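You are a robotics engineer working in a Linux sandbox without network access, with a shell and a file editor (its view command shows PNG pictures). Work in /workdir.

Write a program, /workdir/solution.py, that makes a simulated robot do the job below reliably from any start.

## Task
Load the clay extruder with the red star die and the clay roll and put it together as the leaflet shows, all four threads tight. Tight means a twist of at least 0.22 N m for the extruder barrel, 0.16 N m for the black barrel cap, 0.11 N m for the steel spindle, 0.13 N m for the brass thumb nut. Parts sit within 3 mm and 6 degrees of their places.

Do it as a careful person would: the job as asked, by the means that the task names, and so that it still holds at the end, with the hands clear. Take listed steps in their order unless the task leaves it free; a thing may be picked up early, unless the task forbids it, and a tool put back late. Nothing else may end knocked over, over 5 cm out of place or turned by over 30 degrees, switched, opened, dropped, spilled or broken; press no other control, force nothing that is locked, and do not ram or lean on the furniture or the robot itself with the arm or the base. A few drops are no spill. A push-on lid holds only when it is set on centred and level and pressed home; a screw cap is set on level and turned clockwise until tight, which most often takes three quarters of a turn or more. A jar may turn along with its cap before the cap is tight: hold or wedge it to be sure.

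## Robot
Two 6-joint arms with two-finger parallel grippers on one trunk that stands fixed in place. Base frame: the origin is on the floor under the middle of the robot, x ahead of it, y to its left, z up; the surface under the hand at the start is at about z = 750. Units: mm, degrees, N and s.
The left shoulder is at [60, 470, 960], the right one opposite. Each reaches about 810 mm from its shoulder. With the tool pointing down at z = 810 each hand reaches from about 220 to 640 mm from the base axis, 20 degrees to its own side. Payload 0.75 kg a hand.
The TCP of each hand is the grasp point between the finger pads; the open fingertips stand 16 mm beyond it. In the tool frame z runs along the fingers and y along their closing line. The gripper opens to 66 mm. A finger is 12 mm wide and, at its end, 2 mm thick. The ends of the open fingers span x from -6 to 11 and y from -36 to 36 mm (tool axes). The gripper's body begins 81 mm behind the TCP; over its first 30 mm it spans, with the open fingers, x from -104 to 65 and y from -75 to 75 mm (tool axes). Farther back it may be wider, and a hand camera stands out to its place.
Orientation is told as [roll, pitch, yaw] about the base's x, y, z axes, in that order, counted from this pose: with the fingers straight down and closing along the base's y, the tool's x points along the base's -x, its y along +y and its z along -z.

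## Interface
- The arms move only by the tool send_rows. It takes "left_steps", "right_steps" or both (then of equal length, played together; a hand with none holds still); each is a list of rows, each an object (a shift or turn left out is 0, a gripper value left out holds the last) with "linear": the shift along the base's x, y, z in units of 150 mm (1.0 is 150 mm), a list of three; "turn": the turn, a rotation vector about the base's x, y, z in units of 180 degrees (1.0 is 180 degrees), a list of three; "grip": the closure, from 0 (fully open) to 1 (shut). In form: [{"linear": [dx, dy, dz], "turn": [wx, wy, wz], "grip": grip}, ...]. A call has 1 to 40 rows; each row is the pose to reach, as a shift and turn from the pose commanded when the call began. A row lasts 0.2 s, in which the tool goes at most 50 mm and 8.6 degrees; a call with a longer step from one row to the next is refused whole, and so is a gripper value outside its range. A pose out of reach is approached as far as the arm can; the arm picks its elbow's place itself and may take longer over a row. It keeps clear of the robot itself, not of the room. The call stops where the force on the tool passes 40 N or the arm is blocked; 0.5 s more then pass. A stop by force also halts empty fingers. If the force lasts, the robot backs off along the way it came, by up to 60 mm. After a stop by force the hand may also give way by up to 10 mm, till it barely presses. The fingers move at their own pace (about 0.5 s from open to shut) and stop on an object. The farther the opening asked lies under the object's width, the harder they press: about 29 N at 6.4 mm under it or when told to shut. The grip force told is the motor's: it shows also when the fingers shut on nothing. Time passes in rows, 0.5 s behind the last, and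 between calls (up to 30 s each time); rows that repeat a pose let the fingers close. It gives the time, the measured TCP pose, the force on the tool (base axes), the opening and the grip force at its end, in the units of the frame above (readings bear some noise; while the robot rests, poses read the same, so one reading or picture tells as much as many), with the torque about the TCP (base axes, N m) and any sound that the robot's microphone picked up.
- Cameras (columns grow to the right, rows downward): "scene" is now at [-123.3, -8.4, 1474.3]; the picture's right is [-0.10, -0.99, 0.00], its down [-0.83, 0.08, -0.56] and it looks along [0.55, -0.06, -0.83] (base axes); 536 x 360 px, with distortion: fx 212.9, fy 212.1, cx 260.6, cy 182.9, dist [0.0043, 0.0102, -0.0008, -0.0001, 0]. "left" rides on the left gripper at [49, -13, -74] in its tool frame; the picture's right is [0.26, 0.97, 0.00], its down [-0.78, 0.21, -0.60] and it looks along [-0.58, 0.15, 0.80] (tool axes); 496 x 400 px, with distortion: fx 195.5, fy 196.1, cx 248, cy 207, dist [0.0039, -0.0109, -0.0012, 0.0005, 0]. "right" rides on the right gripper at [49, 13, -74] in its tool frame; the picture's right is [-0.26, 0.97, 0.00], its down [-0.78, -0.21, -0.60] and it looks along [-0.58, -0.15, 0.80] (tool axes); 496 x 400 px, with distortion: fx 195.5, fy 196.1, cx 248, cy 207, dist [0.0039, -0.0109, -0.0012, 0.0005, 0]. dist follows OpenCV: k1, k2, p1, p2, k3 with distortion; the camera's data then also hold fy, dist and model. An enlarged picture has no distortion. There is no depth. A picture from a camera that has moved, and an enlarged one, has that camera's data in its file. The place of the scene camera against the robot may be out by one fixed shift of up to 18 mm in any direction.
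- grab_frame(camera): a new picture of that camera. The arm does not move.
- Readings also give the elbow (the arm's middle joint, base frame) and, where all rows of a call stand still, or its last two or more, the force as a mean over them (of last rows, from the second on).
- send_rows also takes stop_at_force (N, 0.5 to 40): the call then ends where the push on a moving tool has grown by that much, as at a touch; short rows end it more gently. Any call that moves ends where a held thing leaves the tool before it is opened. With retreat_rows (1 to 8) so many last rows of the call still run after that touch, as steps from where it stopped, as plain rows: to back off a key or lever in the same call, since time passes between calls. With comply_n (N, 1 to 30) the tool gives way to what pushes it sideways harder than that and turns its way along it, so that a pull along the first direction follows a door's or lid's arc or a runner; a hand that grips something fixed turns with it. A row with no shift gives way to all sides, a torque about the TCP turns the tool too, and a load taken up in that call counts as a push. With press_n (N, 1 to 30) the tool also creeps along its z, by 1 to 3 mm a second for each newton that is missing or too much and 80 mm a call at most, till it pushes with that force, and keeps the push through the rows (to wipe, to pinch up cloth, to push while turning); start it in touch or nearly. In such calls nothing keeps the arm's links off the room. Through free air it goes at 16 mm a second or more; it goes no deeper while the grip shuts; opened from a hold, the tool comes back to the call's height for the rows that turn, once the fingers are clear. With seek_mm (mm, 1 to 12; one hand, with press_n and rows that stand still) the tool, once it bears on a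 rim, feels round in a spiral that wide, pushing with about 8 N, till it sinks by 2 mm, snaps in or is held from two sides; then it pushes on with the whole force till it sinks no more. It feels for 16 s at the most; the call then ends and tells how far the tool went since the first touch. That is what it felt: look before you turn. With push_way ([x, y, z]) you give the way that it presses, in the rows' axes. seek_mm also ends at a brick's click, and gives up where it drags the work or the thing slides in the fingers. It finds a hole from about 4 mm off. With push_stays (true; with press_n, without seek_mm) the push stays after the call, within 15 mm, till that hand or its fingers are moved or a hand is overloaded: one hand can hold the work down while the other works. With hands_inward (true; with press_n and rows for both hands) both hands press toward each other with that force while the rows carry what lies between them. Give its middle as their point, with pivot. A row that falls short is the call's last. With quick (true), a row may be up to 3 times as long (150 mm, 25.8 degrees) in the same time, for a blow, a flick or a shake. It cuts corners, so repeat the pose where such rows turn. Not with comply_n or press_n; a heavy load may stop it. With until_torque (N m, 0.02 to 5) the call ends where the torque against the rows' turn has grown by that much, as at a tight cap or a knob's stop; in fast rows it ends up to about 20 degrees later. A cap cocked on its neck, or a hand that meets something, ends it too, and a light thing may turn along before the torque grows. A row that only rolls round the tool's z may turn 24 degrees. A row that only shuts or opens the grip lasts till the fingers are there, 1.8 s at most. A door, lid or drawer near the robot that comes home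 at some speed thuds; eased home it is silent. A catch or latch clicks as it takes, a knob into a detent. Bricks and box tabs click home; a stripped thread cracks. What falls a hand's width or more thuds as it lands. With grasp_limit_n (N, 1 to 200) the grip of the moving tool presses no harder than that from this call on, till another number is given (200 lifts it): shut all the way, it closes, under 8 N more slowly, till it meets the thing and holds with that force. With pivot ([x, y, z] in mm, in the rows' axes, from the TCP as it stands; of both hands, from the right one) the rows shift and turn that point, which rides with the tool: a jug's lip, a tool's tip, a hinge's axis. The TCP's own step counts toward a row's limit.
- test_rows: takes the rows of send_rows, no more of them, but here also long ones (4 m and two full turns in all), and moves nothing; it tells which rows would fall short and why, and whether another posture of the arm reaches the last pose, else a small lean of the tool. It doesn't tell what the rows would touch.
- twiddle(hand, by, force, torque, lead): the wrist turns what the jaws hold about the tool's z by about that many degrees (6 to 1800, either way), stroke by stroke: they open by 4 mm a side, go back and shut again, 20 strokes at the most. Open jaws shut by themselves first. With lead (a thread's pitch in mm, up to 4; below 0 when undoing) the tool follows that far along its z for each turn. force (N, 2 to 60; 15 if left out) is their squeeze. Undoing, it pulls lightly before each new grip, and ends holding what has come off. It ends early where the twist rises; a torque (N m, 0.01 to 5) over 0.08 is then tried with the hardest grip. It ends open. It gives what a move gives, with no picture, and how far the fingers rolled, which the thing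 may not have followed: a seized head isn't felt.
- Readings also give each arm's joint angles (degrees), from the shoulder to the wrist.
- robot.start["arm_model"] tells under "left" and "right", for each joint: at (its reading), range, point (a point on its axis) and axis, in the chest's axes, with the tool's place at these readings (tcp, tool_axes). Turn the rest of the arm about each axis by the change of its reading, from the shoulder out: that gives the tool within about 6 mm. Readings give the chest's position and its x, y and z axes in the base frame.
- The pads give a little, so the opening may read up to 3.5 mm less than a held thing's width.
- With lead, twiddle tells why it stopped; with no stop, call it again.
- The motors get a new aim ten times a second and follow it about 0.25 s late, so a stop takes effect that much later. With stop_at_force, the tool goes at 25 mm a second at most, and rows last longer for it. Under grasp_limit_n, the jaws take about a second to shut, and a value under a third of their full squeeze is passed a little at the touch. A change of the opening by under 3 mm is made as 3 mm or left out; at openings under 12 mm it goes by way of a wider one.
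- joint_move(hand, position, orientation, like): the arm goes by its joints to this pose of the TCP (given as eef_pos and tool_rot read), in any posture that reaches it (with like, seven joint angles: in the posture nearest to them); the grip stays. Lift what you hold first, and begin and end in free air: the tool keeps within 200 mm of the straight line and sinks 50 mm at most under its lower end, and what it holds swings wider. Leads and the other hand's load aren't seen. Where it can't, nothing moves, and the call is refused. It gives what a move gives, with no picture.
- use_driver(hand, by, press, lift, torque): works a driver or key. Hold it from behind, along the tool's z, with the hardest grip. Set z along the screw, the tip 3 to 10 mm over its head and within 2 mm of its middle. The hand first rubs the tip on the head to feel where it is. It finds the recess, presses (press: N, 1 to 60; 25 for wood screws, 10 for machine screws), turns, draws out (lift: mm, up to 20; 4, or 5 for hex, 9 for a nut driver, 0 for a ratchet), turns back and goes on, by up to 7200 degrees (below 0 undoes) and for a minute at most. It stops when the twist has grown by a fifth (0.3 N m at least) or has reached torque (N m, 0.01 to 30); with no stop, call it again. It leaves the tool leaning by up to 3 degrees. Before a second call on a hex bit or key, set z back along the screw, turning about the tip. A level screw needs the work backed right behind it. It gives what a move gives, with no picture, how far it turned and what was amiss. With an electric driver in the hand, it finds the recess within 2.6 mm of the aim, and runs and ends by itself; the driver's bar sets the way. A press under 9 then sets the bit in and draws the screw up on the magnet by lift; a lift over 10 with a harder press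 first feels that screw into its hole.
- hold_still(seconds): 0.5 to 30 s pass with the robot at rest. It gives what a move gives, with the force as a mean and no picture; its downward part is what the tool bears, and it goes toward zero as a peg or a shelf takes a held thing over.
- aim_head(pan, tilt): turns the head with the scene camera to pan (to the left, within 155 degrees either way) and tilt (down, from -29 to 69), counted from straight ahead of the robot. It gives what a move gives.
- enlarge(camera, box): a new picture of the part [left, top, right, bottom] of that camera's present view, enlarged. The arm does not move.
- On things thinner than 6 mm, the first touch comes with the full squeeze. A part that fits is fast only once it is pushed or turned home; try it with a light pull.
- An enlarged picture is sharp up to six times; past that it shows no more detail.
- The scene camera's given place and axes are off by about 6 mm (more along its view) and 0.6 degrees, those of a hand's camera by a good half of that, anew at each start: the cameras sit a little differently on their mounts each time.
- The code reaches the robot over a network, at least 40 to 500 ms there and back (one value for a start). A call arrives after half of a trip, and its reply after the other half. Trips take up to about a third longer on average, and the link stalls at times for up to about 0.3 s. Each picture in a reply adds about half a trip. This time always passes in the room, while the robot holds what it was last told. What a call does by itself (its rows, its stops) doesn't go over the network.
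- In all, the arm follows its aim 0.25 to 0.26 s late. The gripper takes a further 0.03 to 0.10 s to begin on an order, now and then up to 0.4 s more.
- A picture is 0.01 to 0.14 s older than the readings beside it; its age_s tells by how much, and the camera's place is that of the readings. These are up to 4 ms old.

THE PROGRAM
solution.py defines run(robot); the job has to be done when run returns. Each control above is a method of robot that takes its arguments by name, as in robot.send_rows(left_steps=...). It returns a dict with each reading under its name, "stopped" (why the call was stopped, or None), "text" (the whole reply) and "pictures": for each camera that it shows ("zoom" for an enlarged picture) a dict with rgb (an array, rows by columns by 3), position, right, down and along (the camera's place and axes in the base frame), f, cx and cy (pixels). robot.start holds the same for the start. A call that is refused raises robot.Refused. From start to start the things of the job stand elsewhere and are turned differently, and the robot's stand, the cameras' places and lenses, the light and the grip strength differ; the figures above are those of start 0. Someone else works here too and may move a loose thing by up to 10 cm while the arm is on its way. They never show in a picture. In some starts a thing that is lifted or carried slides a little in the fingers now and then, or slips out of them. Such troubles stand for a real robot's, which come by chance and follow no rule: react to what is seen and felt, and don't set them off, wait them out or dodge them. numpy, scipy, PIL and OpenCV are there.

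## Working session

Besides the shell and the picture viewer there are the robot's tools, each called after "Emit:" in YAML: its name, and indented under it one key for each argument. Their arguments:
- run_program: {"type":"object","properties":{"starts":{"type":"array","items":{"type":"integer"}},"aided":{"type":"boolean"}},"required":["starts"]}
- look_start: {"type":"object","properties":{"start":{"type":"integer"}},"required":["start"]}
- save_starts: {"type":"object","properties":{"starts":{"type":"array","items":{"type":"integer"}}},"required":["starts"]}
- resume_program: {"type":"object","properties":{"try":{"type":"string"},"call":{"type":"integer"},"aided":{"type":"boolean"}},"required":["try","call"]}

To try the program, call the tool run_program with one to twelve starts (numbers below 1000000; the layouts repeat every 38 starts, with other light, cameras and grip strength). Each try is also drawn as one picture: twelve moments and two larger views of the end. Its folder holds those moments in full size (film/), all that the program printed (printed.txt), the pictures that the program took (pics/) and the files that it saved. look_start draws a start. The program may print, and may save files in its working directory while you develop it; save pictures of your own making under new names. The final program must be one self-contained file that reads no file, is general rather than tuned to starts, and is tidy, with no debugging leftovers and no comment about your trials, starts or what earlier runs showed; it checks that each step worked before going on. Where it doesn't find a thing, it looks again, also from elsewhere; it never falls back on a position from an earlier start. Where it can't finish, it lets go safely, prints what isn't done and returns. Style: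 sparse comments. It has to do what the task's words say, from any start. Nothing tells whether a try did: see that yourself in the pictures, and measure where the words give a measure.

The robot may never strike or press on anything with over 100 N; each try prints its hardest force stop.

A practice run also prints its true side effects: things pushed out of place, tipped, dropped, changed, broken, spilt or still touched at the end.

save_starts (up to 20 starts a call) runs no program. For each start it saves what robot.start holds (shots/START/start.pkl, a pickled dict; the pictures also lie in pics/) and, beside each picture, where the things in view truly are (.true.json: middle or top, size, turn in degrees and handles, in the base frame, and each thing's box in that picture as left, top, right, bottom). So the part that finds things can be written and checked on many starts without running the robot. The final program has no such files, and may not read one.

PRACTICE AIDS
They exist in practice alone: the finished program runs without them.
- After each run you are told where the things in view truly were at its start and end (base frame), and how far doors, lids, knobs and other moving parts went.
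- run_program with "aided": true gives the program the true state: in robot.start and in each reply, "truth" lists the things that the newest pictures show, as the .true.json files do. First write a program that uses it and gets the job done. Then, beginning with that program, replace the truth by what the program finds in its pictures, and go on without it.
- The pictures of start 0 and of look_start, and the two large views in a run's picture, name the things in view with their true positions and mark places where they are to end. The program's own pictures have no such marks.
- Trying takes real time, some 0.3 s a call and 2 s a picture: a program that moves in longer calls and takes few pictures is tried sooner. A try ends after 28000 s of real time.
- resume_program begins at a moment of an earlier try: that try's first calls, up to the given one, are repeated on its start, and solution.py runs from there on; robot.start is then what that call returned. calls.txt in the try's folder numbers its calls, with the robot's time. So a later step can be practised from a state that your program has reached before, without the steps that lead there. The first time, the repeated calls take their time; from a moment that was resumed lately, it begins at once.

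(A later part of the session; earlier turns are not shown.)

```bash
cd /workdir/dev; cat src/60_survey.py; cat src/50_room.py
```

```text
# ---------------------------------------------------------------- finding the things with the scene camera

def paints(rgb, wood):
    """Where each colour is, judged against the board's wood. Glare pulls every colour toward white."""
    light, red, yellow = (a - b for a, b in zip(tones(cv2.GaussianBlur(rgb, (0, 0), 0.7)), tones(wood)))
    tint, burnt = red - 0.68 * yellow, rgb.min(2) > 205
    neutral = (yellow < -0.12) & (red > -0.26) & (red < 0.05) | burnt
    brass = (yellow > 0.18) & (red < 0.6 * yellow) | (tint < -0.09) & (red > -0.33) & (light > 0.1)
    dark = (light < -0.45) & (yellow < -0.05) & (red > -0.27) & (red < 0.05)
    masks = {"green": (tint < -0.11) & (red + 0.3 * yellow < -0.35),
             "red": (tint > 0.14) & (yellow < -0.21) & (yellow > -0.5),
             "clay": (tint > 0.12) & (yellow > -0.24) & (yellow < 0.6 * red - 0.11),
             "orange": (red > 0.12) & (red > 0.6 * yellow) & (yellow > 0.6 * red - 0.13),
             "brass": brass + 0.5 * burnt * ~brass,
             "yellow": brass | (red < -0.09) & (red > -0.36) & (yellow > -0.14) & (light > -0.5),
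             "black": dark | neutral & (light < -0.27) & (red > -0.23),
             "white": neutral & (light > -0.05),
             "pale": (yellow < -0.09) & (red > -0.33) & (light > -0.8),
             "paper": (yellow < -0.08) & (red > -0.24) & (light > -0.4),
             "grey": neutral & (light > -1.1),
             "blue": yellow < -0.6}
    return {name: (mask * (rgb.max(2) > 0)).astype(np.float32) for name, mask in masks.items()}


def footprint(view, solid, T, grow=0):
    mask = np.zeros(view.size[::-1], np.uint8)
    for piece in solid.pieces:
        uv = np.clip(view.project(carry(T, piece)), -9999, 9999)
        cv2.fillConvexPoly(mask, cv2.convexHull(uv.round().astype(np.int32)), 1)
    return cv2.dilate(mask, np.ones((2 * grow + 1,) * 2, np.uint8)) > 0


def faces_back(view, screens, stand):
    """Whether the dark face of the stop is at the wrong end of the rails, or is missing at the right one."""
    evidence = 0.0
    for sign, T in ((1, stand), (-1, stand @ spin(2, 180))):
        eye = carry(inv(T), view.eye) - (0, 43, 12)
        bands = [carry(T @ pose((0, 43.2 + 2.7 * np.sign(eye[1]), z), (90, 0, 0)), plane_grid((22, 1.5), 1.0, 0.0))
                 for z in (8.5, 15.5)]
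        free = in_sight(view, np.reshape(bands, (-1, 3)), screens + [(BRIDGE, T)])
        if abs(eye[1]) > 0.3 * norm(eye) and free.mean() > 0.7:
            floor, face = (np.median(tones(view.sample(view.project(band)))[0]) for band in bands)
            evidence += sign * (floor - face - 0.35)
    note("stop", evidence)
    return evidence < -0.05


def top_view(tiles, frame, low=(-260, -680), high=(400, 680)):
    """The tiles joined into one view straight down, at a pixel a millimetre on the board."""
    eye, axes = carry(inv(frame), tiles[0].eye), frame[:3, :3].T
    view = View({"rgb": np.zeros((high[0] - low[0], high[1] - low[1], 3), np.uint8), "f": eye[2],
                 "cx": high[1] - eye[1], "cy": high[0] - eye[0], "position": tiles[0].eye,
                 "right": -axes[1], "down": -axes[0], "along": -axes[2]})
    y, x = np.meshgrid(high[1] - np.arange(view.size[0]), high[0] - np.arange(view.size[1]))
    grid, best = carry(frame, np.stack([x, y, 0 * x], -1)), np.zeros(x.shape)
    for tile in tiles:
        uv = tile.project(grid)
        better = tile.margin(uv) > best
        view.rgb[better], best[better] = tile.sample(uv)[better], tile.margin(uv)[better]
    return view


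class Survey:
    """Finds things by colour and outline in one view."""

    def __init__(self, room, view, wood):
        self.room, self.view = room, view
        self.paints = paints(view.rgb, wood)
        self.screens, self.scores = [], {}
        v, u = np.indices(view.size[::-1])
        rays = np.dstack([(np.dstack([u, v]) - view.centre) / view.focal, np.ones(u.shape)]) @ view.pose[:3, :3].T
        ground = view.eye + rays * (TABLE_Z - view.eye[2]) / np.minimum(rays[..., 2:], -0.01)
        ahead, aside, _ = np.moveaxis(carry(inv(room.frame), ground), -1, 0)
        known = erode(view.rgb.max(2) > 0, 13)
        view.fields = [field * known for field in edge_fields(view)]
        self.open = known & (ahead > -200) & (ahead < 390) & (np.abs(aside) < np.minimum(650, 630 + ahead))
        self.behind_board = ahead > BOARD_HALF[0] + 20
        for solid, T in room.fixed:
            self.explain(solid, T)

    def explain(self, solid, T):
        self.screens.append((solid, T))
        self.open &= ~footprint(self.view, solid, T, 3)
        covered = footprint(self.view, solid, T, 1)
        for paint in self.paints.values():
            paint[covered] = 0

    def find_leaflet(self):
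        lean, view = spin(1, 26), copy.copy(self.view)
        view.fields = [field * self.behind_board for field in view.fields]
        poses = [self.room.frame @ pose((225, 0, TABLE_Z - BOARD_Z), (0, 0, yaw)) @ lean for yaw in range(-14, 15)]
        found = search(LEAFLET_FOOT, poses, view, (), 90, 2, self.paints["paper"])
        place = found[0][1] @ inv(lean)
        self.room.fixed.append((LEAFLET, place))
        self.explain(LEAFLET, place)

    def grounded(self, shape, T):
        """Slides the pose along the line of sight till it rests."""
        ray = carry(T, shape.middle) - self.view.eye
        moves = np.outer(np.arange(-40, 80, 0.5), ray / ray[2])
        return pose(moves[(self.room.clearance(shape, T, moves) > -0.3).argmax()]) @ T

    def guesses(self, kind, spot, rests):
        poses, within = kind.lyings(spot, rests), min(kind.shape.radius, 30)
        return poses + self.room.tipped(filter(kind.upright, poses), spot, within, (-10, 15, 30, 45))

    def judge(self, kind, T):
        """Refines a guess; gives how well the picture bears it out, and the pose."""
        shape, loose = kind.shape, kind is not STAND
        tilt = 8 if loose and self.room.over_edge(carry(T, shape.middle), shape.radius / 1.5) is not None else 0.2
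        T = self.grounded(shape, T) if loose else shift(z=BOARD_Z - T[2, 3]) @ T
        support, T = fit_shape(shape, T, self.view, self.screens, (tilt, tilt, 6, 5, 5, 0.3), (4, 2.5, 1.6))
        T = self.grounded(shape, T) if loose else T
        skin = carry(T, shape.skin)
        free = in_sight(self.view, skin, self.screens)
        if free.mean() < 0.25:
            return 0.0, T
        colour = self.view.sample(self.view.project(skin[free])[None], self.paints[kind.colour]).mean()
        body, halo = footprint(self.view, shape, T, 2), footprint(self.view, shape, T, 6)
        spill = self.paints[kind.colour][halo & ~body].mean()
        support *= 1.0 if min(abs(T[2, 2] - rest[2, 2]) for rest in kind.rests) < 0.06 else 0.93
        return support * (0.3 + 0.7 * min(1.3 * colour, 1)) * (1 - spill) * min(free.mean() + 0.4, 1), T

    def spots(self, kind, count):
        """Middles of clusters of edges, those of the right colour first."""
        size = int(1.4 * kind.shape.radius * pixels_per_mm(self.view, self.room.frame[:3, 3])) | 1
        ways = [cv2.blur(field * (field > 0.3) * self.open, (size, size)) for field in edge_fields(self.view)]
        rounded = sum(ways) - np.abs(sum(way * np.exp(0.25j * np.pi * k) for k, way in enumerate(ways))) / 0.8
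        paint = self.paints[kind.colour]
        around = np.maximum(cv2.blur(paint, (3 * size, size)), cv2.blur(paint, (size, 3 * size)))
        paint = np.maximum(cv2.blur(paint * self.open, (size, size)) - around, 0)
        density = cv2.GaussianBlur(np.sqrt(np.maximum(rounded + 0.2 * sum(ways), 0)) * (paint + 0.06), (0, 0), size / 6)
        height = BOARD_Z + carry(kind.rests[0], kind.shape.middle)[2]
        for _ in range(count):
            _, peak, _, uv = cv2.minMaxLoc(density)
            if peak < 0.003:
                break
            cv2.circle(density, uv, size, 0, -1)
            ray = self.view.ray(np.array(uv))
            yield self.view.eye + ray * (height - self.view.eye[2]) / ray[2]

    def find(self, kind, last=None):
        """(score, pose); the place where the thing was last seen has the benefit of the doubt."""
        best = (0.0, None) if last is None else self.judge(kind, last)
        if best[0] > 0.55:
            return best[0] + 0.25, best[1]
        for rests, trust in ((kind.rests[:1], 1.0), (kind.rests[1:], 0.88)):
            for rank, spot in enumerate(self.spots(kind, 12) if rests and best[0] < 0.7 else ()):
                found = search(kind.shape, self.guesses(kind, spot, rests), self.view, (),
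                               10 + kind.shape.radius / 3, 2, self.paints[kind.colour])
                judged = [self.judge(kind, T) for _, T in found[:6 if kind is STAND else 3]]
                best = max([best] + [(trust * score, T) for score, T in judged], key=first)
                if best[0] > (0.85 if rank < 5 else 0.55):
                    break
        return best

    def find_all(self, kinds, least):
        """Places of these things; the clearest are settled first, so that no spot is taken twice."""
        places = {}
        for wanted in (0.65, least):
            found = {kind: self.find(kind, self.room.places.get(kind)) for kind in kinds if kind not in places}
            while found and max(map(first, found.values())) > wanted:
                kind = max(found, key=lambda kind: found[kind][0])
                note("survey", kind, *found[kind])
                self.scores[kind], places[kind] = found.pop(kind)
                self.explain(kind.shape, places[kind])
                covered = footprint(self.view, kind.shape, places[kind])
                for other, (_, T) in list(found.items()):
                    if T is not None and (covered & footprint(self.view, other.shape, T)).any():
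                        found[other] = self.find(other, T)
        return places


# ---------------------------------------------------------------- what is in the way

def loft(near, far):
    """Corners between two rectangles, each (x0, x1, y0, y1, z)."""
    return np.array([[(x, y, r[4]) for x in r[:2] for y in r[2:4]] for r in (near, far)], float).reshape(8, 3)


def lattice(corners, step):
    """Points over the faces of a loft."""
    box = corners.reshape(2, 2, 2, 3)
    counts = [int(norm(np.diff(box, axis=k)).max() / step) + 2 for k in range(3)]
    t = np.stack(np.meshgrid(*(np.linspace(0, 1, n) for n in counts)), -1).reshape(-1, 3)
    t = t[((t == 0) | (t == 1)).any(1)]
    a, b, c = (np.c_[1 - t[:, k], t[:, k]] for k in range(3))
    return np.einsum("ni,nj,nk,ijkd->nd", a, b, c, box)


FINGER_CUTS = (-3.5, 8.5, 0, 2, 16), (-11, 19, 1.5, 13, -30), (-13, 27, 4, 24, -42), (-19, 40, 7, 25, -81)
FINGER_LOFTS = [loft(near, far) for near, far in zip(FINGER_CUTS, FINGER_CUTS[1:])]
BODY_LOFTS = [loft((-30, 35, -75, 75, -81), (-30, 35, -75, 75, -125)),
              loft((-106, -30, -32, 32, -81), (-114, -30, -34, 34, -155)),
              loft((35, 66, -35, 35, -66), (35, 70, -35, 35, -115)),
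              loft((-40, 40, -42, 42, -125), (-35, 35, -35, 35, -235))]
FINGERS = [Solid([corners * [1, side, 1] for corners in FINGER_LOFTS]) for side in (1, -1)]
BODY = Solid(BODY_LOFTS)
FINGER_POINTS = np.concatenate([lattice(corners, step) for corners, step in zip(FINGER_LOFTS, (9, 20, 22))])
BODY_POINTS = np.concatenate([lattice(corners, 30) for corners in BODY_LOFTS])
FOREARM_SOLID = Solid([block_corners(-32, 32, -32, 32, -30, FOREARM)])
PLATFORM = Solid([block_corners(-360, 126, -700, 700, -360, -123)])
BOARD_SOCKET = Solid([drum_corners(13, 0, 16)])
LEAFLET_FOOT = Shape([], [(0, 2, -210, 210, 0, 45)],
                     [segment((0, y, 0), end) for y in (-210, 210) for end in ((0, 0, 0), (0, y, 70))], rims=False)
LEAFLET = Solid([loft((-12, 200, -218, 218, 0), (118, 200, -218, 218, 272))])


def finger_screens(tool, width):
    return [(finger, tool @ shift(y=side * width / 2)) for finger, side in zip(FINGERS, (1, -1))]


def hand_points(width):
    """Points over the gripper in the tool frame, and the room that each needs."""
    finger = FINGER_POINTS + [0, width / 2, 0]
    points = np.r_[finger, finger * [1, -1, 1], BODY_POINTS]
    return points, np.minimum(0.08 * (FINGER_TIP - points[:, 2]), 10)


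class Room:
    """The furniture and the places of the things."""

    def __init__(self, frame, arms):
        self.frame, self.arms = frame, arms
        self.ground = [(Solid([block_corners(-200, 900, -900, 900, -90, TABLE_Z - BOARD_Z)]), frame),
                       (Solid([block_corners(-160, 160, -400, 400, -20, 0)]), frame)]
        self.fixed = [(BOARD_SOCKET, frame @ shift(100, -260))]
        self.places = {}

    def terraces(self):
        """The raised flats on which things can lie, each the pose of its top and its half sizes."""
        stand = [(self.places[STAND] @ shift(z=12), (77, 57))] if STAND in self.places else []
        return [(self.frame, BOARD_HALF)] + stand

    def clearance(self, shape, T, moves=np.zeros((1, 3))):
        """How high a thing hovers after each of the moves."""
        points = carry(T, np.r_[shape.edges[::2, :3], shape.corners]) + moves[:, None]
        floor = np.full(points.shape[:2], TABLE_Z)
        for top, half in self.terraces():
            floor[(np.abs(carry(inv(top), points)[..., :2]) < half).all(-1)] = top[2, 3]
        return (points[..., 2] - floor).min(1)

    def over_edge(self, point, within):
        """The way down from a terrace, if its edge is that near."""
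        for top, half in self.terraces():
            local = carry(inv(top), point)[:2]
            beyond = np.abs(local) - half
            axis = beyond.argmax()
            if abs(beyond[axis]) < within:
                return np.sign(local[axis]) * top[:3, axis]
        return None

    def tipped(self, poses, spot, within, tilts):
        """These poses tipped over an edge near the spot."""
        outward = self.over_edge(spot, within)
        if outward is None:
            return []
        return [nudged(T, turn=np.cross(UP, outward) * tilt, about=spot) for T in poses for tilt in tilts]

    def things(self, but=()):
        return [(kind.shape, T) for kind, T in self.places.items() if kind not in but]

    def obstacles(self, arm, but=(), parked=False):
        left, right = (carry(each.base(), shoulder(each.side)) for each in self.arms)
        platform = pose((left + right) / 2, (0, 0, heading(left - right) - 90))
        solids = self.ground + self.fixed + self.things(but) + [(PLATFORM, platform)]
        for other in self.arms:
            if other is not arm and not parked:
                solids += finger_screens(other.tool, other.width) + [(BODY, other.tool)]
                solids.append((FOREARM_SOLID, other.base() @ links(other.side, other.joints)[1]))
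        return solids

    @staticmethod
    def gaps(points, needs, solids, most=30.0):
        """The least room to spare for each set of points."""
        spare = np.full(points.shape[:-1], most)
        for solid, T in solids:
            local = carry(inv(T), points)
            near = ((local > solid.corners.min(0) - most) & (local < solid.corners.max(0) + most)).all(-1)
            if near.any():
                spare[near] = np.minimum(spare[near], solid.gap(local[near]))
        return (spare - needs).min(-1)

    def arm_gaps(self, arm, q, width, solids, load=None):
        _, elbow, wrist, tool = (arm.base() @ T for T in links(arm.side, np.atleast_2d(q)))
        points, needs = hand_points(width)
        if load is not None:
            points, needs = np.r_[points, load], np.r_[needs, np.zeros(len(load))]
        points = np.einsum("nij,pj->npi", tool[:, :3, :3], points) + tool[:, None, :3, 3]
        forearm = np.stack([wrist[:, :3, 3] * (1 - t) + elbow[:, :3, 3] * t for t in (0.2, 0.4, 0.6)], 1)
        return np.minimum(self.gaps(points, needs, solids), self.gaps(forearm, 30.0, solids, 60.0))

    def passable(self, arm, a, b, ends, margin):
        """Whether the arm can swing from a to b; it may pass closer to things near the ends of its whole way."""
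        q = np.r_[ends, np.linspace(a, b, int(np.max(np.abs(b - a) / [1.5, 1.5, 1.5, 4, 4, 7])) + 2)]
        gaps, where = self.arm_gaps(arm, q, arm.width, self.obstacles(arm), arm.load()), forward(arm.side, q)[:, :3, 3]
        wanted = np.minimum(*(gaps[k] - 1.5 + margin / 140 * norm(where - where[k]) for k in (0, 1)))
        return (gaps >= np.minimum(wanted, margin)).all()

    def route(self, arm, goal):
        """Postures by which the arm gets there without touching anything."""
        ends = np.array([arm.joints, goal])
        if self.passable(arm, *ends, ends, 14):
            return [goal]
        stops = np.array([q for end in (*ends, ends.mean(0)) for q in self.postures_above(arm, end)])
        wrists_kept = [np.c_[stops[:, :3], np.tile(end[3:], (len(stops), 1))] for end in ends]
        stops = np.concatenate([stops, arm.trail[-6:], *wrists_kept])
        stops = np.r_[ends, np.unique(stops[within_limits(stops) & (np.abs(stops[:, 4]) > 5)], axis=0)]
        gaps = self.arm_gaps(arm, stops, arm.width, self.obstacles(arm), arm.load())
        for margin in (14, 6):
            free = stops[gaps >= min(gaps[:2].min(), margin)]
            way = shortest_way(np.abs(free[:, None] - free) @ [3, 3, 3, 1, 1, 0.5] + 40,
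                               lambda a, b: self.passable(arm, free[a], free[b], ends, margin))
            if way:
                return free[way]
        raise Trouble(f"no free way for the {arm.name} arm")

    @staticmethod
    def postures_above(arm, q):
        tool = arm.tool_at(q)
        back = unit((shoulder(arm.side) - tool[:3, 3]) * [1, 1, 0])
        for lift in (8, 18, 32):
            yield q - [0, lift, 0, 0, 0, 0]
        for up, away, aside in ((50, 0, 0), (50, 60, 0), (120, 30, 0), (130, 130, 0), (230, 80, 0),
                                (40, 40, 80), (40, 40, -80)):
            yield arm.posture_near(nudged(tool, up * UP + away * back + aside * np.cross(UP, back)), q)
        yield np.r_[q[0], arm.home[1:]]


def shortest_way(lengths, passable):
    """The nodes that lead from node 0 to node 1; an edge is tested only when it is needed."""
    checked = set()
    for _ in range(500):
        distances, nexts = dijkstra(lengths, indices=1, return_predecessors=True)
        if np.isinf(distances[0]):
            break
        way = [0]
        while way[-1] != 1:
            way.append(nexts[way[-1]])
        for a, b in zip(way, way[1:]):
            if (a, b) not in checked and not passable(a, b):
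                lengths[a, b] = lengths[b, a] = np.inf
                break
            checked.add((a, b))
        else:
            return way[1:]
    return None


def within_limits(q, margin=3.0):
    with np.errstate(invalid="ignore"):
        return ((q > JOINT_LOW + margin) & (q < JOINT_HIGH - margin)).all(-1)
```

```bash
cd /workdir/runs/046_start48; ls | head -50; ls | wc -l; grep -n "TROUBLE" log.txt | cut -c1-200; cat printed.txt
```

```text
barrel.pkl
calls.txt
cap.pkl
die.pkl
film
film.png
log.txt
pics
piston.pkl
printed.txt
roll.pkl
s000.pkl
s002.pkl
s008.pkl
s011.pkl
s018.pkl
s021.pkl
s024.pkl
s025.pkl
s032.pkl
s035.pkl
s038.pkl
s039.pkl
s045.pkl
s048.pkl
s055.pkl
s058.pkl
s062.pkl
s063.pkl
s072.pkl
s074.pkl
s076.pkl
s078.pkl
s080.pkl
s082.pkl
s084.pkl
solution.py
start.pkl
v000_survey.jpg
v001.pkl
v001_die.jpg
v002_survey.jpg
v003.pkl
v003_die.jpg
v004.pkl
v004_die.jpg
v005.pkl
v005_stand.jpg
v006.pkl
v006_die.jpg
185
116:268|415 TROUBLE the left arm: stopped (left hand): the held thing left the tool; the commanded pose is now the measured one put_in/bring/find_axis/viewpoint/go/swing/swing/swing/check Trouble
159:364|528 TROUBLE the fingers missed the piston fetch/pick Trouble
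243:543|794 TROUBLE the right arm: stopped (right hand): the held thing left the tool; the commanded pose is now the measured one put_in/bring/find_axis/viewpoint/go/swing/check Trouble
281:624|922 TROUBLE the spindle is not where it should be screw/find_axis Trouble
286:640|943 TROUBLE the spindle is not where it should be screw/find_axis Trouble
291:657|969 TROUBLE the spindle is not where it should be screw/find_axis Trouble
296:674|994 TROUBLE the spindle is not where it should be screw/find_axis Trouble
301:690|1015 TROUBLE the spindle is not where it should be screw/find_axis Trouble
306:706|1037 TROUBLE the spindle is not where it should be screw/find_axis Trouble
311:723|1061 TROUBLE the spindle is not where it should be screw/find_axis Trouble
316:740|1087 TROUBLE the spindle is not where it should be screw/find_axis Trouble
Setback: the left arm: stopped (left hand): the held thing left the tool; the commanded pose is now the measured one.
Setback: the fingers missed the piston.
Setback: the right arm: stopped (right hand): the held thing left the tool; the commanded pose is now the measured one.
Setback: the spindle is not where it should be.
Setback: the spindle is not where it should be.
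Setback: the spindle is not where it should be.
Setback: the spindle is not where it should be.
Setback: the spindle is not where it should be.
Setback: the spindle is not where it should be.
Setback: the spindle is not where it should be.
Setback: the spindle is not where it should be.
Stopped, because the spindle is not where it should be. Not done: spindle, handle bar, thumb nut, catch slide.
```

```bash
cd /workdir/runs/046_start48; sed -n 225,325p log.txt | cut -c1-330; ls v0[5-9]*.jpg
```

```text
516|757 inspect barrel cap 0.98 [ 0.26  0.   -0.55] -0.0 T(0,0) z143-183 yaw87 tilt0
516|757 SAVED cap
517|757 look v57 spindle 0.3 [-0. -0.  0.] [-0.1  0.1 -0.8]
517|757 absent spindle 0.3
survey sta0.88 nut1.25 die1.23 die1.21 spi1.12 bar1.07 sli0.93
525|757 plan spindle 4.92 3.45 right -105 [-8.35  0.   44.76] None
529|773 look v59 spindle 0.71 [-0.1 -0.   0.5] [-0.4  0.6 -0.2]
529|773 look v59 spindle 0.6 wide [-0.9  0.2  0.3]
531|777    settle [ 1.07  1.55 -1.21] [ 0.12  0.    0.87  0.38 -2.01 -0.48] [ 0.02  0.02  0.4   0.54 -1.51 -0.69] [ 0.03  0.    0.08  0.1  -0.04 -0.  ]
532|778    settle [-1.12 -0.36 -0.96] [ 0.    0.    0.   -0.02  0.37  0.1 ] [ 0.01  0.01  0.06 -0.16  0.47  0.19] [ 0.06  0.    0.22  0.05 -0.19  0.06]
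534|781    settle [ 0.84  1.11 -0.56] [ 0.    0.    0.    0.26 -0.31 -0.22] [ 0.02  0.02 -0.03 -0.03 -0.72  0.04] [ 0.06  0.    0.22  0.05 -0.22  0.04]
535|782    settle [-1.57  0.17 -0.68] [ 0.    0.    0.    0.22  0.44 -0.19] [-0.03 -0.02  0.08  0.4   0.24 -0.58] [ 0.06  0.    0.22  0.14 -0.1  -0.04]
536|784 shut 29.0 22.9
537|786 lift 3.89
540|789 look v60 spindle 0.79 [ 3.8 -0.   0.8] [-0.   0.8  0.5]
542|791 look v61 spindle 0.73 wide [0.2 0.6 0.8]
   # 543 joint_move stopped: stopped (right hand): the held thing left the tool; the commanded pose is now the measured one
   # 543 joint_move ['heard: thud']
543|794 TROUBLE the right arm: stopped (right hand): the held thing left the tool; the commanded pose is now the measured one put_in/bring/find_axis/viewpoint/go/swing/check Trouble
survey sta0.88 nut1.25 die1.23 die1.21 bar1.08 sli0.92 spi0.68 sta0.89 nut1.25 die1.23 die1.21 bar1.10 sli0.92 spi0.82
564|802 plan spindle 5.85 3.53 right -105 [-8.35  0.   44.76] None
568|819 look v64 spindle 0.48 [ 1.1 -1.2  9.4] [-3.4 -3.5 -0.4]
568|819 look v64 spindle 0.67 wide [-1.8 -2.6  0.1]
571|824 look v65 spindle 0.72 [-0.7 -0.9 -3.6] [-0.   0.2  0.1]
571|824 look v65 spindle 0.75 wide [-0.5 -0.4  0.7]
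573|830    settle [ 0.76  1.85 -1.33] [ 0.16  0.98 -0.21  1.03 -0.92 -1.14] [-0.04  0.81 -0.17  1.92 -0.77 -2.08] [ 0.02  0.    0.05  0.02 -0.01  0.02]
575|832    settle [-0.88 -0.39 -1.81] [ 0.17  0.    0.76  0.75 -1.29 -0.41] [ 0.15  0.02  0.94  0.99 -1.38 -0.79] [ 0.07  0.05  0.04 -0.25 -0.05  0.3 ]
576|833    settle [0.95 0.76 0.14] [ 0.    0.    0.    0.72 -0.25 -0.57] [ 0.05 -0.    0.01 -0.04 -0.02  0.08] [ 0.08  0.05 -0.01 -0.32 -0.03  0.42]
577|834    settle [1.16 0.45 0.14] [ 0.    0.    0.    0.45 -0.3  -0.32] [-0.   -0.02  0.06  0.27 -0.1  -0.27] [ 0.08  0.05 -0.01 -0.09 -0.1   0.22]
578|836    settle [1.15 0.41 0.08] [-0.05  0.   -0.19 -0.    0.14  0.08] [-0.03  0.01 -0.   -0.33 -0.29  0.46] [ 0.08  0.05 -0.01 -0.04 -0.16  0.2 ]
579|837    settle [0.07 1.01 0.  ] [ 0.    0.    0.    0.92  0.02 -0.94] [ 0.01 -0.02 -0.01 -0.06  0.02  0.24] [ 0.07  0.05 -0.07 -0.04 -0.03  0.2 ]
580|839 shut 29.3 23.0
581|841 lift 4.81
584|844 look v66 spindle 0.94 [ 0.1  0.2 -0.8] [0.3 1.2 0.4]
588|849 look v67 barrel cap 0.98 [-0.   0.1  0. ] [-2.1  0.2 -0.1]
588|849 placing 1.22 [ 43.65  36.65 108.5    1.35 -71.15  -1.18]
595|858 look v68 spindle 0.82 [ 0.5 -0.9  0. ] [0.4 0.4 0.3]
595|858 short 0.0
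597|860 over [-0.74 -0.15 14.27] [-0.45  0.4   0.03]
598|862 down 0 [ 0.38  0.36 14.18] [ 0.49 -0.6  -0.07] [-6.7 -5.6  7.5]
599|866 down 1 [ 0.97 -0.33 13.42] [ 0.44 -0.39 -0.36] [ 5.5  6.1 -5.6]
600|871 down 2 [ 0.71 -0.58 12.9 ] [ 0.16 -0.31 -0.28] [ 7.   8.1 -5.8]
601|876 down 3 [ 1.81  1.54 12.37] [ 0.2   0.05 -0.13] [ 6.4  7.4 -7.1]
602|877 down 0 [ 1.03  0.68 12.38] [ 0.49 -0.49  0.08] [-5.5 -5.9  7.5]
603|881 down 1 [ 1.67  0.91 12.1 ] [ 0.29 -0.45 -0.45] [ 6.4  7.5 -5.7]
604|886 down 2 [ 1.36 -1.14 12.21] [ 0.35 -0.43 -0.44] [ 7.5  8.4 -5.2]
605|891 down 3 [ 0.78  2.31 11.69] [ 0.29 -0.24 -0.12] [ 6.5  7.9 -5.9]
606|896 down 4 [-1.1  -0.89  5.43] [-0.34  0.46 -0.46] [ 7.   7.1 -9.9]
607|898 down 0 [-0.57  0.24  2.86] [ 0.02 -0.16  0.18] [-7.6 -5.9  6.5]
608|899 down 0 [-0.3   0.43  2.9 ] [ 0.23 -0.39  0.08] [-7.  -5.8  7. ]
611|901 look v69 spindle 0.6 [-0.1 -0.4 -0. ] [1.2 0.2 0.1]
613|903 look v70 spindle 0.8 wide [-4.2 -2.9 -0.2]
614|903 rest [ 1.22 -0.32  2.81] 0.8 T(-4,0) z170-249 yaw-128 tilt25
   # 617 send_rows ['heard: thud']
618|912 strokes right -28 4.27 90 [ 36.11  38.13  52.76  22.2   71.48 -53.47] [ 50.86  40.07  49.29 -23.46  75.01  58.11]
624|922 look v71 spindle 0.13 [0. 0. 0.] [0.2 0.5 0. ]
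624|922 TROUBLE the spindle is not where it should be screw/find_axis Trouble
survey sta0.74 nut1.25 die1.23 die1.21 bar1.10 sli0.91
636|930 fallen? spindle 0.32
636|930 strokes right -40 4.42 90 [ 33.04  32.8   66.58  36.47  59.37 -65.75] [ 54.19  35.05  62.68 -37.48  64.14  69.82]
640|943 look v73 spindle 0.15 [-0.  0.  0.] [ 5.2 -8.6  0. ]
640|943 TROUBLE the spindle is not where it should be screw/find_axis Trouble
survey sta0.75 nut1.25 die1.23 die1.21 bar1.10 sli0.91
652|951 fallen? spindle 0.36
652|951 strokes right -90 4.95 120 [ 22.95  50.23  66.99 -86.65 -83.58  62.61] [ 63.21  46.81  73.8   83.58 -79.25 -58.77]
657|969 look v75 spindle 0.14 [-0. -0. -0.] [-0.1 -0.7 -0. ]
657|969 TROUBLE the spindle is not where it should be screw/find_axis Trouble
survey sta0.73 nut1.25 die1.23 die1.21 bar1.07 sli0.91
670|980 fallen? spindle 0.35
670|980 strokes right -28 5.26 90 [ 35.58  39.87  49.66  23.55  74.86 -58.19] [ 50.35  37.94  53.09 -22.15  71.35  53.53]
674|994 look v77 spindle 0.12 [-0. -0. -0.] [ 0.2  0.3 -0. ]
674|994 TROUBLE the spindle is not where it should be screw/find_axis Trouble
survey sta0.73 nut1.25 die1.23 die1.21 bar1.09 sli0.91
686|1002 fallen? spindle 0.34
686|1002 strokes right -40 5.42 90 [ 33.04  32.8   66.59  36.47  59.37 -65.74] [ 54.19  35.05  62.67 -37.48  64.15  69.82]
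690|1015 look v79 spindle 0.11 [-0.  0.  0.] [-0.4  0.7  0. ]
690|1015 TROUBLE the spindle is not where it should be screw/find_axis Trouble
survey sta0.73 nut1.25 die1.23 die1.21 bar1.11 sli0.93
702|1023 fallen? spindle 0.31
702|1023 strokes left -52 5.63 70 [ 59.93  50.11  40.95 -42.95  55.85  59.84] [ 40.83  48.72  43.57  42.42  53.39 -58.8 ]
706|1037 look v81 spindle 0.3 [-0.  0.  0.] [-6.1  3.1  0. ]
706|1037 TROUBLE the spindle is not where it should be screw/find_axis Trouble
survey sta0.75 nut1.25 die1.23 die1.21 bar1.06 sli0.93
718|1045 fallen? spindle 0.33
718|1045 strokes left -90 5.71 90 [ 65.57  57.44  52.24  79.58 -63.12 -67.84] [ 35.14  55.91  55.31 -77.8  -61.41  65.68]
723|1061 look v83 spindle 0.45 [ 0. -0. -0.] [-1.9  4.  -0.1]
723|1061 TROUBLE the spindle is not where it should be screw/find_axis Trouble
survey sta0.73 nut1.25 die1.23 die1.21 bar1.07 sli0.93
735|1068 fallen? spindle 0.36
735|1068 strokes right -90 5.95 120 [ 22.95  50.23  66.98 -86.65 -83.58  62.61] [ 63.21  46.81  73.8   83.58 -79.25 -58.77]
740|1087 look v85 spindle 0.19 [-0. -0. -0.] [ 1.7 -1.3  0. ]
740|1087 TROUBLE the spindle is not where it should be screw/find_axis Trouble
754|1098 END T(-1,0) z66-84 yaw150 tilt0 T(0,0) z62-155 yaw159 tilt0 T(0,0) z84-140 yaw119 tilt0 unseen T(0,0) z143-183 yaw87 tilt0 T(114,-33) z-12-28 yaw-178 tilt96 T(-197,-271) z0-12 yaw43 tilt0 T(-130,-101) z0-13 yaw-88 tilt0 T(-132,10) z0-16 yaw160 tilt0
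v050_cap.jpg
v051_barrel.jpg
v052_cap.jpg
v053_cap.jpg
v054_cap.jpg
v055_survey.jpg
v056_cap.jpg
v057_spindle.jpg
v058_survey.jpg
v059_spindle.jpg
v060_spindle.jpg
v061_spindle.jpg
v062_survey.jpg
v063_survey.jpg
v064_spindle.jpg
v065_spindle.jpg
v066_spindle.jpg
v067_cap.jpg
v068_spindle.jpg
v069_spindle.jpg
v070_spindle.jpg
v071_spindle.jpg
v072_survey.jpg
v073_spindle.jpg
v074_survey.jpg
v075_spindle.jpg
v076_survey.jpg
v077_spindle.jpg
v078_survey.jpg
v079_spindle.jpg
v080_survey.jpg
v081_spindle.jpg
v082_survey.jpg
v083_spindle.jpg
v084_survey.jpg
v085_spindle.jpg
```

View /workdir/runs/046_start48/film.png

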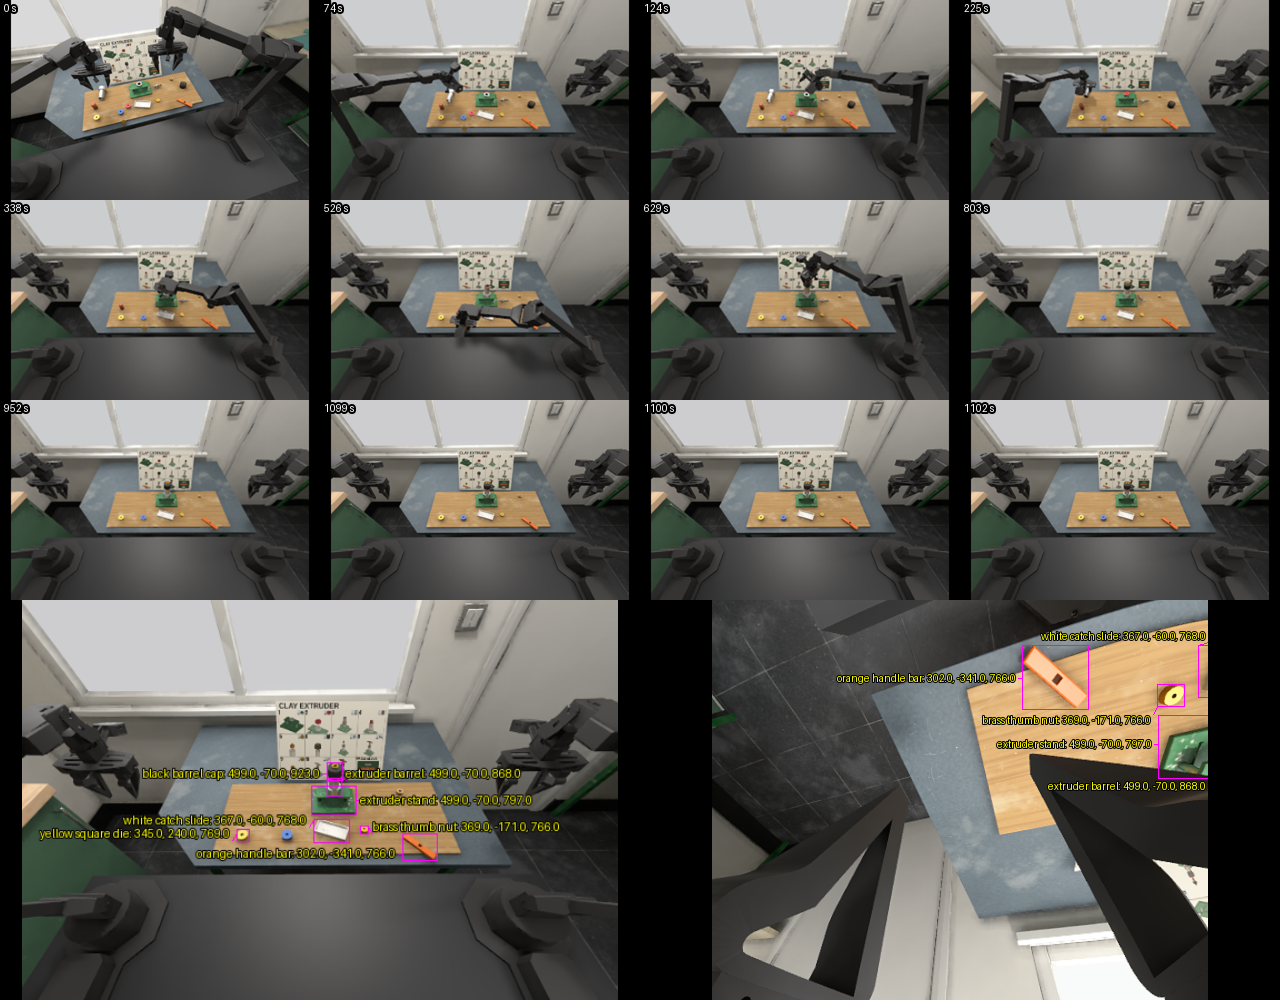

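```bash
cd /workdir/dev; python3 mont.py 3 0.8 ../runs/046_start48/v066_spindle.jpg ../runs/046_start48/v068_spindle.jpg ../runs/046_start48/v069_spindle.jpg ../runs/046_start48/v070_spindle.jpg ../runs/046_start48/v071_spindle.jpg ../runs/046_start48/v075_spindle.jpg; sed -n 590,626p ../runs/046_start48/calls.txt | cut -c1-200; cat src/40_parts.py
```

```text
590 859.2 s send_rows
591 860.3 s send_rows
592 861.7 s send_rows
593 865.7 s send_rows
594 870.8 s send_rows
595 875.8 s send_rows
596 877.2 s send_rows
597 881.2 s send_rows
598 886.2 s send_rows
599 891.1 s send_rows
600 896.1 s send_rows
601 897.5 s send_rows
602 899.0 s send_rows
603 900.1 s send_rows
604 901.4 s hold_still
605 901.6 s enlarge
606 903.2 s hold_still
607 903.5 s enlarge
608 904.1 s grab_frame
609 907.0 s send_rows
610 908.4 s send_rows
611 909.7 s send_rows
612 911.7 s send_rows
613 913.2 s send_rows
614 915.1 s joint_move
615 917.8 s joint_move
616 920.7 s joint_move
617 922.0 s hold_still
618 922.2 s enlarge
619 923.6 s send_rows
620 925.0 s send_rows
621 927.5 s send_rows
622 929.7 s joint_move
623 930.0 s enlarge
624 930.3 s enlarge
625 930.8 s enlarge
626 931.2 s enlarge


# ---------------------------------------------------------------- the parts, each with z up as assembled

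class Grip:
    """The fingers close along the part's y, on its point (x, 0, height), and their tips reach beyond that point."""

    def __init__(self, width, height, reach, pitch, x=0.0, cost=0.0, frame=np.eye(4), play=16):
        self.width, self.pitch, self.cost = width, pitch, cost
        self.opening = min(Arm.OPEN, width + play)
        self.kind = None
        self.tool = (frame @ shift(x, 0, height) @ spin(1, pitch) @ TOOL_DOWN
                     @ shift(-2.5 * abs(np.sin(np.radians(pitch))), 0, reach - FINGER_TIP))

    def measured(self, tool, place):
        """This grip as it has come out."""
        grip = copy.copy(self)
        grip.tool = inv(place) @ tool
        return grip

    def fits(self, width):
        return abs(width - self.width + 1.2) < 2.8


class Kind:
    """A part. Rests are the tilts at which it can lie; spare grips serve only to move it to a handier spot."""

    def __init__(self, name, shape, colour, rests, grips=(), spare=(), period=0, squeeze=200.0):
        self.name, self.shape, self.colour = name, shape, colour
        self.grips, self.spare = [*grips, *spare], spare
        self.period, self.squeeze = period, squeeze
        self.rests = [self.resting(tilt) for tilt in rests]
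        self.turns = spin(2, np.arange(0, 360, period or 15))
        for grip in self.grips:
            grip.kind = self

    def lyings(self, spot, rests):
        """Poses with the middle at that spot, turned every way."""
        turns = [spin(2, yaw) @ rest for rest in rests for yaw in (
            [0] if self.upright(rest) else np.arange(0, self.period or 360, 6))]
        return [pose(spot - carry(T, self.shape.middle)) @ T for T in turns]

    def distance(self, A, B):
        return norm(carry(A, self.shape.middle) - carry(B, self.shape.middle))

    def upright(self, T):
        """Whether this is a round thing that stands on an end."""
        return abs(T[2, 2]) > 0.99 and not self.period

    def resting(self, tilt):
        T = spin(1, tilt) @ pose(-self.shape.middle)
        return shift(z=-carry(T, self.shape.corners)[:, 2].min()) @ T


def grips(width, height, reach, pitches, cost=0.0, x=0.0, best=0):
    """A fan of grips; leaning ones sit higher, so that the fingertips stay level."""
    return [Grip(width, height + 3 * abs(np.sin(np.radians(2 * pitch))), reach, pitch, x,
                 cost + abs(abs(pitch) - best) / 30) for pitch in pitches]


FINGER_TIP = 16.0
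FROM_ABOVE = (0, -15, 15, -28, 28, -40, -52)
LEANING = (-28, -40, -52)
ACROSS = (-90, 90, -75, 75, -60, 60, -105, 105, -120, 120)
SLANTING = (-45, 45, -135, 135)
FROM_BELOW = (180, 160, -160, 135, -135)

STAND = Kind("stand", Shape(
    [(20, 62, 74), (7, 12, 52, 49), (7, 12, 52, -49)],
    [(-79.6, 79.6, -60, 60, 0, 12), (-59.7, 59.7, -28, 28, 52, 62), (28, 34, -40.5, 40.5, 12, 17),
     (-34, -28, -40.5, 40.5, 12, 17), (-34, 34, 40.5, 46, 12, 19.5)],
    [circle(11.7, 74), circle(10.2, 72.5)], 2), "green", [0], period=360)
DIE = Kind("red star die", Shape([(18.6, 8, 18), (9.6, 0, 8)]), "red", [0, 180, 90, 42],
           grips(37, 14, 5, FROM_ABOVE) + grips(37, 13, 7, ACROSS + FROM_BELOW, 2, best=90))
BARREL = Kind("barrel", Shape([(26, 0, 26), (18, 26, 92)], marks=[circle(20.9, 0), circle(14.7, 92)]), "grey",
              [97, 0, 180], grips(36, 50, 10, ACROSS, best=80) + grips(36, 72, 10, ACROSS, 0.7, best=80)
              + grips(36, 78, 10, FROM_ABOVE, 0.5) + grips(36, 66, 5, SLANTING + (-90, 90), 3, best=90))
CLAY = Kind("clay roll", Shape([(13.9, 2, 54), (12, 0, 56)], marks=[circle(12, 0), circle(12, 56)], rims=False),
            "clay", [0, 90], grips(28, 48, 6, FROM_ABOVE) + grips(28, 38, 8, ACROSS, 1, best=75), squeeze=4.0)
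PISTON = Kind("piston", Shape([(14.5, 0, 12), (7, 12, 24)]), "brass", [0, 90, 112, 180],
              grips(14, 19, 5, (0, -15, 15, 28)) + grips(14, 19.5, 5, LEANING, x=2.5)
              + grips(29, 7, 7, ACROSS + FROM_BELOW, 2, best=90))
CAP = Kind("barrel cap", Shape([(23.9, 0, 33), (10.9, 33, 40)], [], [circle(6.8, 40), circle(18.8, 0)], 0.8), "black",
           [0, 90, 180], grips(48, 22, 9, FROM_ABOVE) + grips(48, 18, 10, ACROSS + FROM_BELOW, 2, best=90))
SPINDLE = Kind("spindle", Shape([(4.5, 0, 37), (14.9, 37, 49), (5.6, 49, 59), (2.9, 59, 72)]), "grey", [90, -90],
               grips(30, 43, 8, ACROSS + SLANTING, best=75),
               grips(30, 43, 8, (-38, 38, -142, 142), 2, best=75)
               + grips(9, 27, 6, (-90, 90, -65, 65, -115, 115), 7, best=90)
               + [Grip(12, 12, 3, 0, cost=2, frame=shift(z=43) @ spin(0, side), play=30) for side in (-90, 90)])
HANDLE = Kind("handle bar", Shape([], [(-55, 55, -11, 11, 0, 12.3)], [rectangle(-5.4, 5.4, -5.4, 5.4, 12.3)], 1.2),
              "orange", [0], [grip for pitches, cost, x in (
                  ((0, -15, 15, 28, 34), 0, 0), ((-28,), 1, 0), ((28, 34), 1.5, -18), ((34,), 3, -32), ((-40,), 4, -18),
                  ((-40, -52), 6, -32), ((-52,), 9, -42)) for grip in grips(22, 7, 5, pitches, cost, x)], period=180)
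NUT = Kind("thumb nut", Shape([(13.2, 0, 13)], marks=[circle(3.2, 13), circle(3.2, 0)]), "brass", [0, 90],
           grips(27, 7.5, 5, FROM_ABOVE) + grips(27, 6.5, 7, ACROSS, 2, best=90))
SLIDE = Kind("catch slide", Shape([], [(-55.2, 55.2, -27, 27, 0, 16.3)], [rectangle(-51.2, 51.2, -23, 23, 16)], 2.4),
             "white", [0], grips(54, 10.5, 5, (-28, -40), x=-46) + grips(54, 10.5, 5, (-52,), 1, x=-46),
             grips(54, 9, 5, FROM_ABOVE), period=180)
BLUE_DIE = Kind("blue die", DIE.shape, "blue", [0])
YELLOW_DIE = Kind("yellow die", DIE.shape, "yellow", [0])
BRIDGE = Solid([STAND.shape.pieces[k] for k in (0, 1, 2, 4)])
SQUARE_CORNERS, SQUARE_EDGES = tapered_square((4.9, 49), (4.9, 58), (3.1, 60.6))
SQUARE = detail(Solid([SQUARE_CORNERS, drum_corners(2.9, 59, 72)]),
                Shape([], [(-5, 5, -5, 5, 49, 61)], SQUARE_EDGES, rims=False))
LOOKALIKES = {PISTON: NUT, NUT: PISTON}
LOOSE = (SLIDE, HANDLE, BLUE_DIE, YELLOW_DIE, DIE, CLAY, CAP, BARREL, NUT, PISTON, SPINDLE)
```

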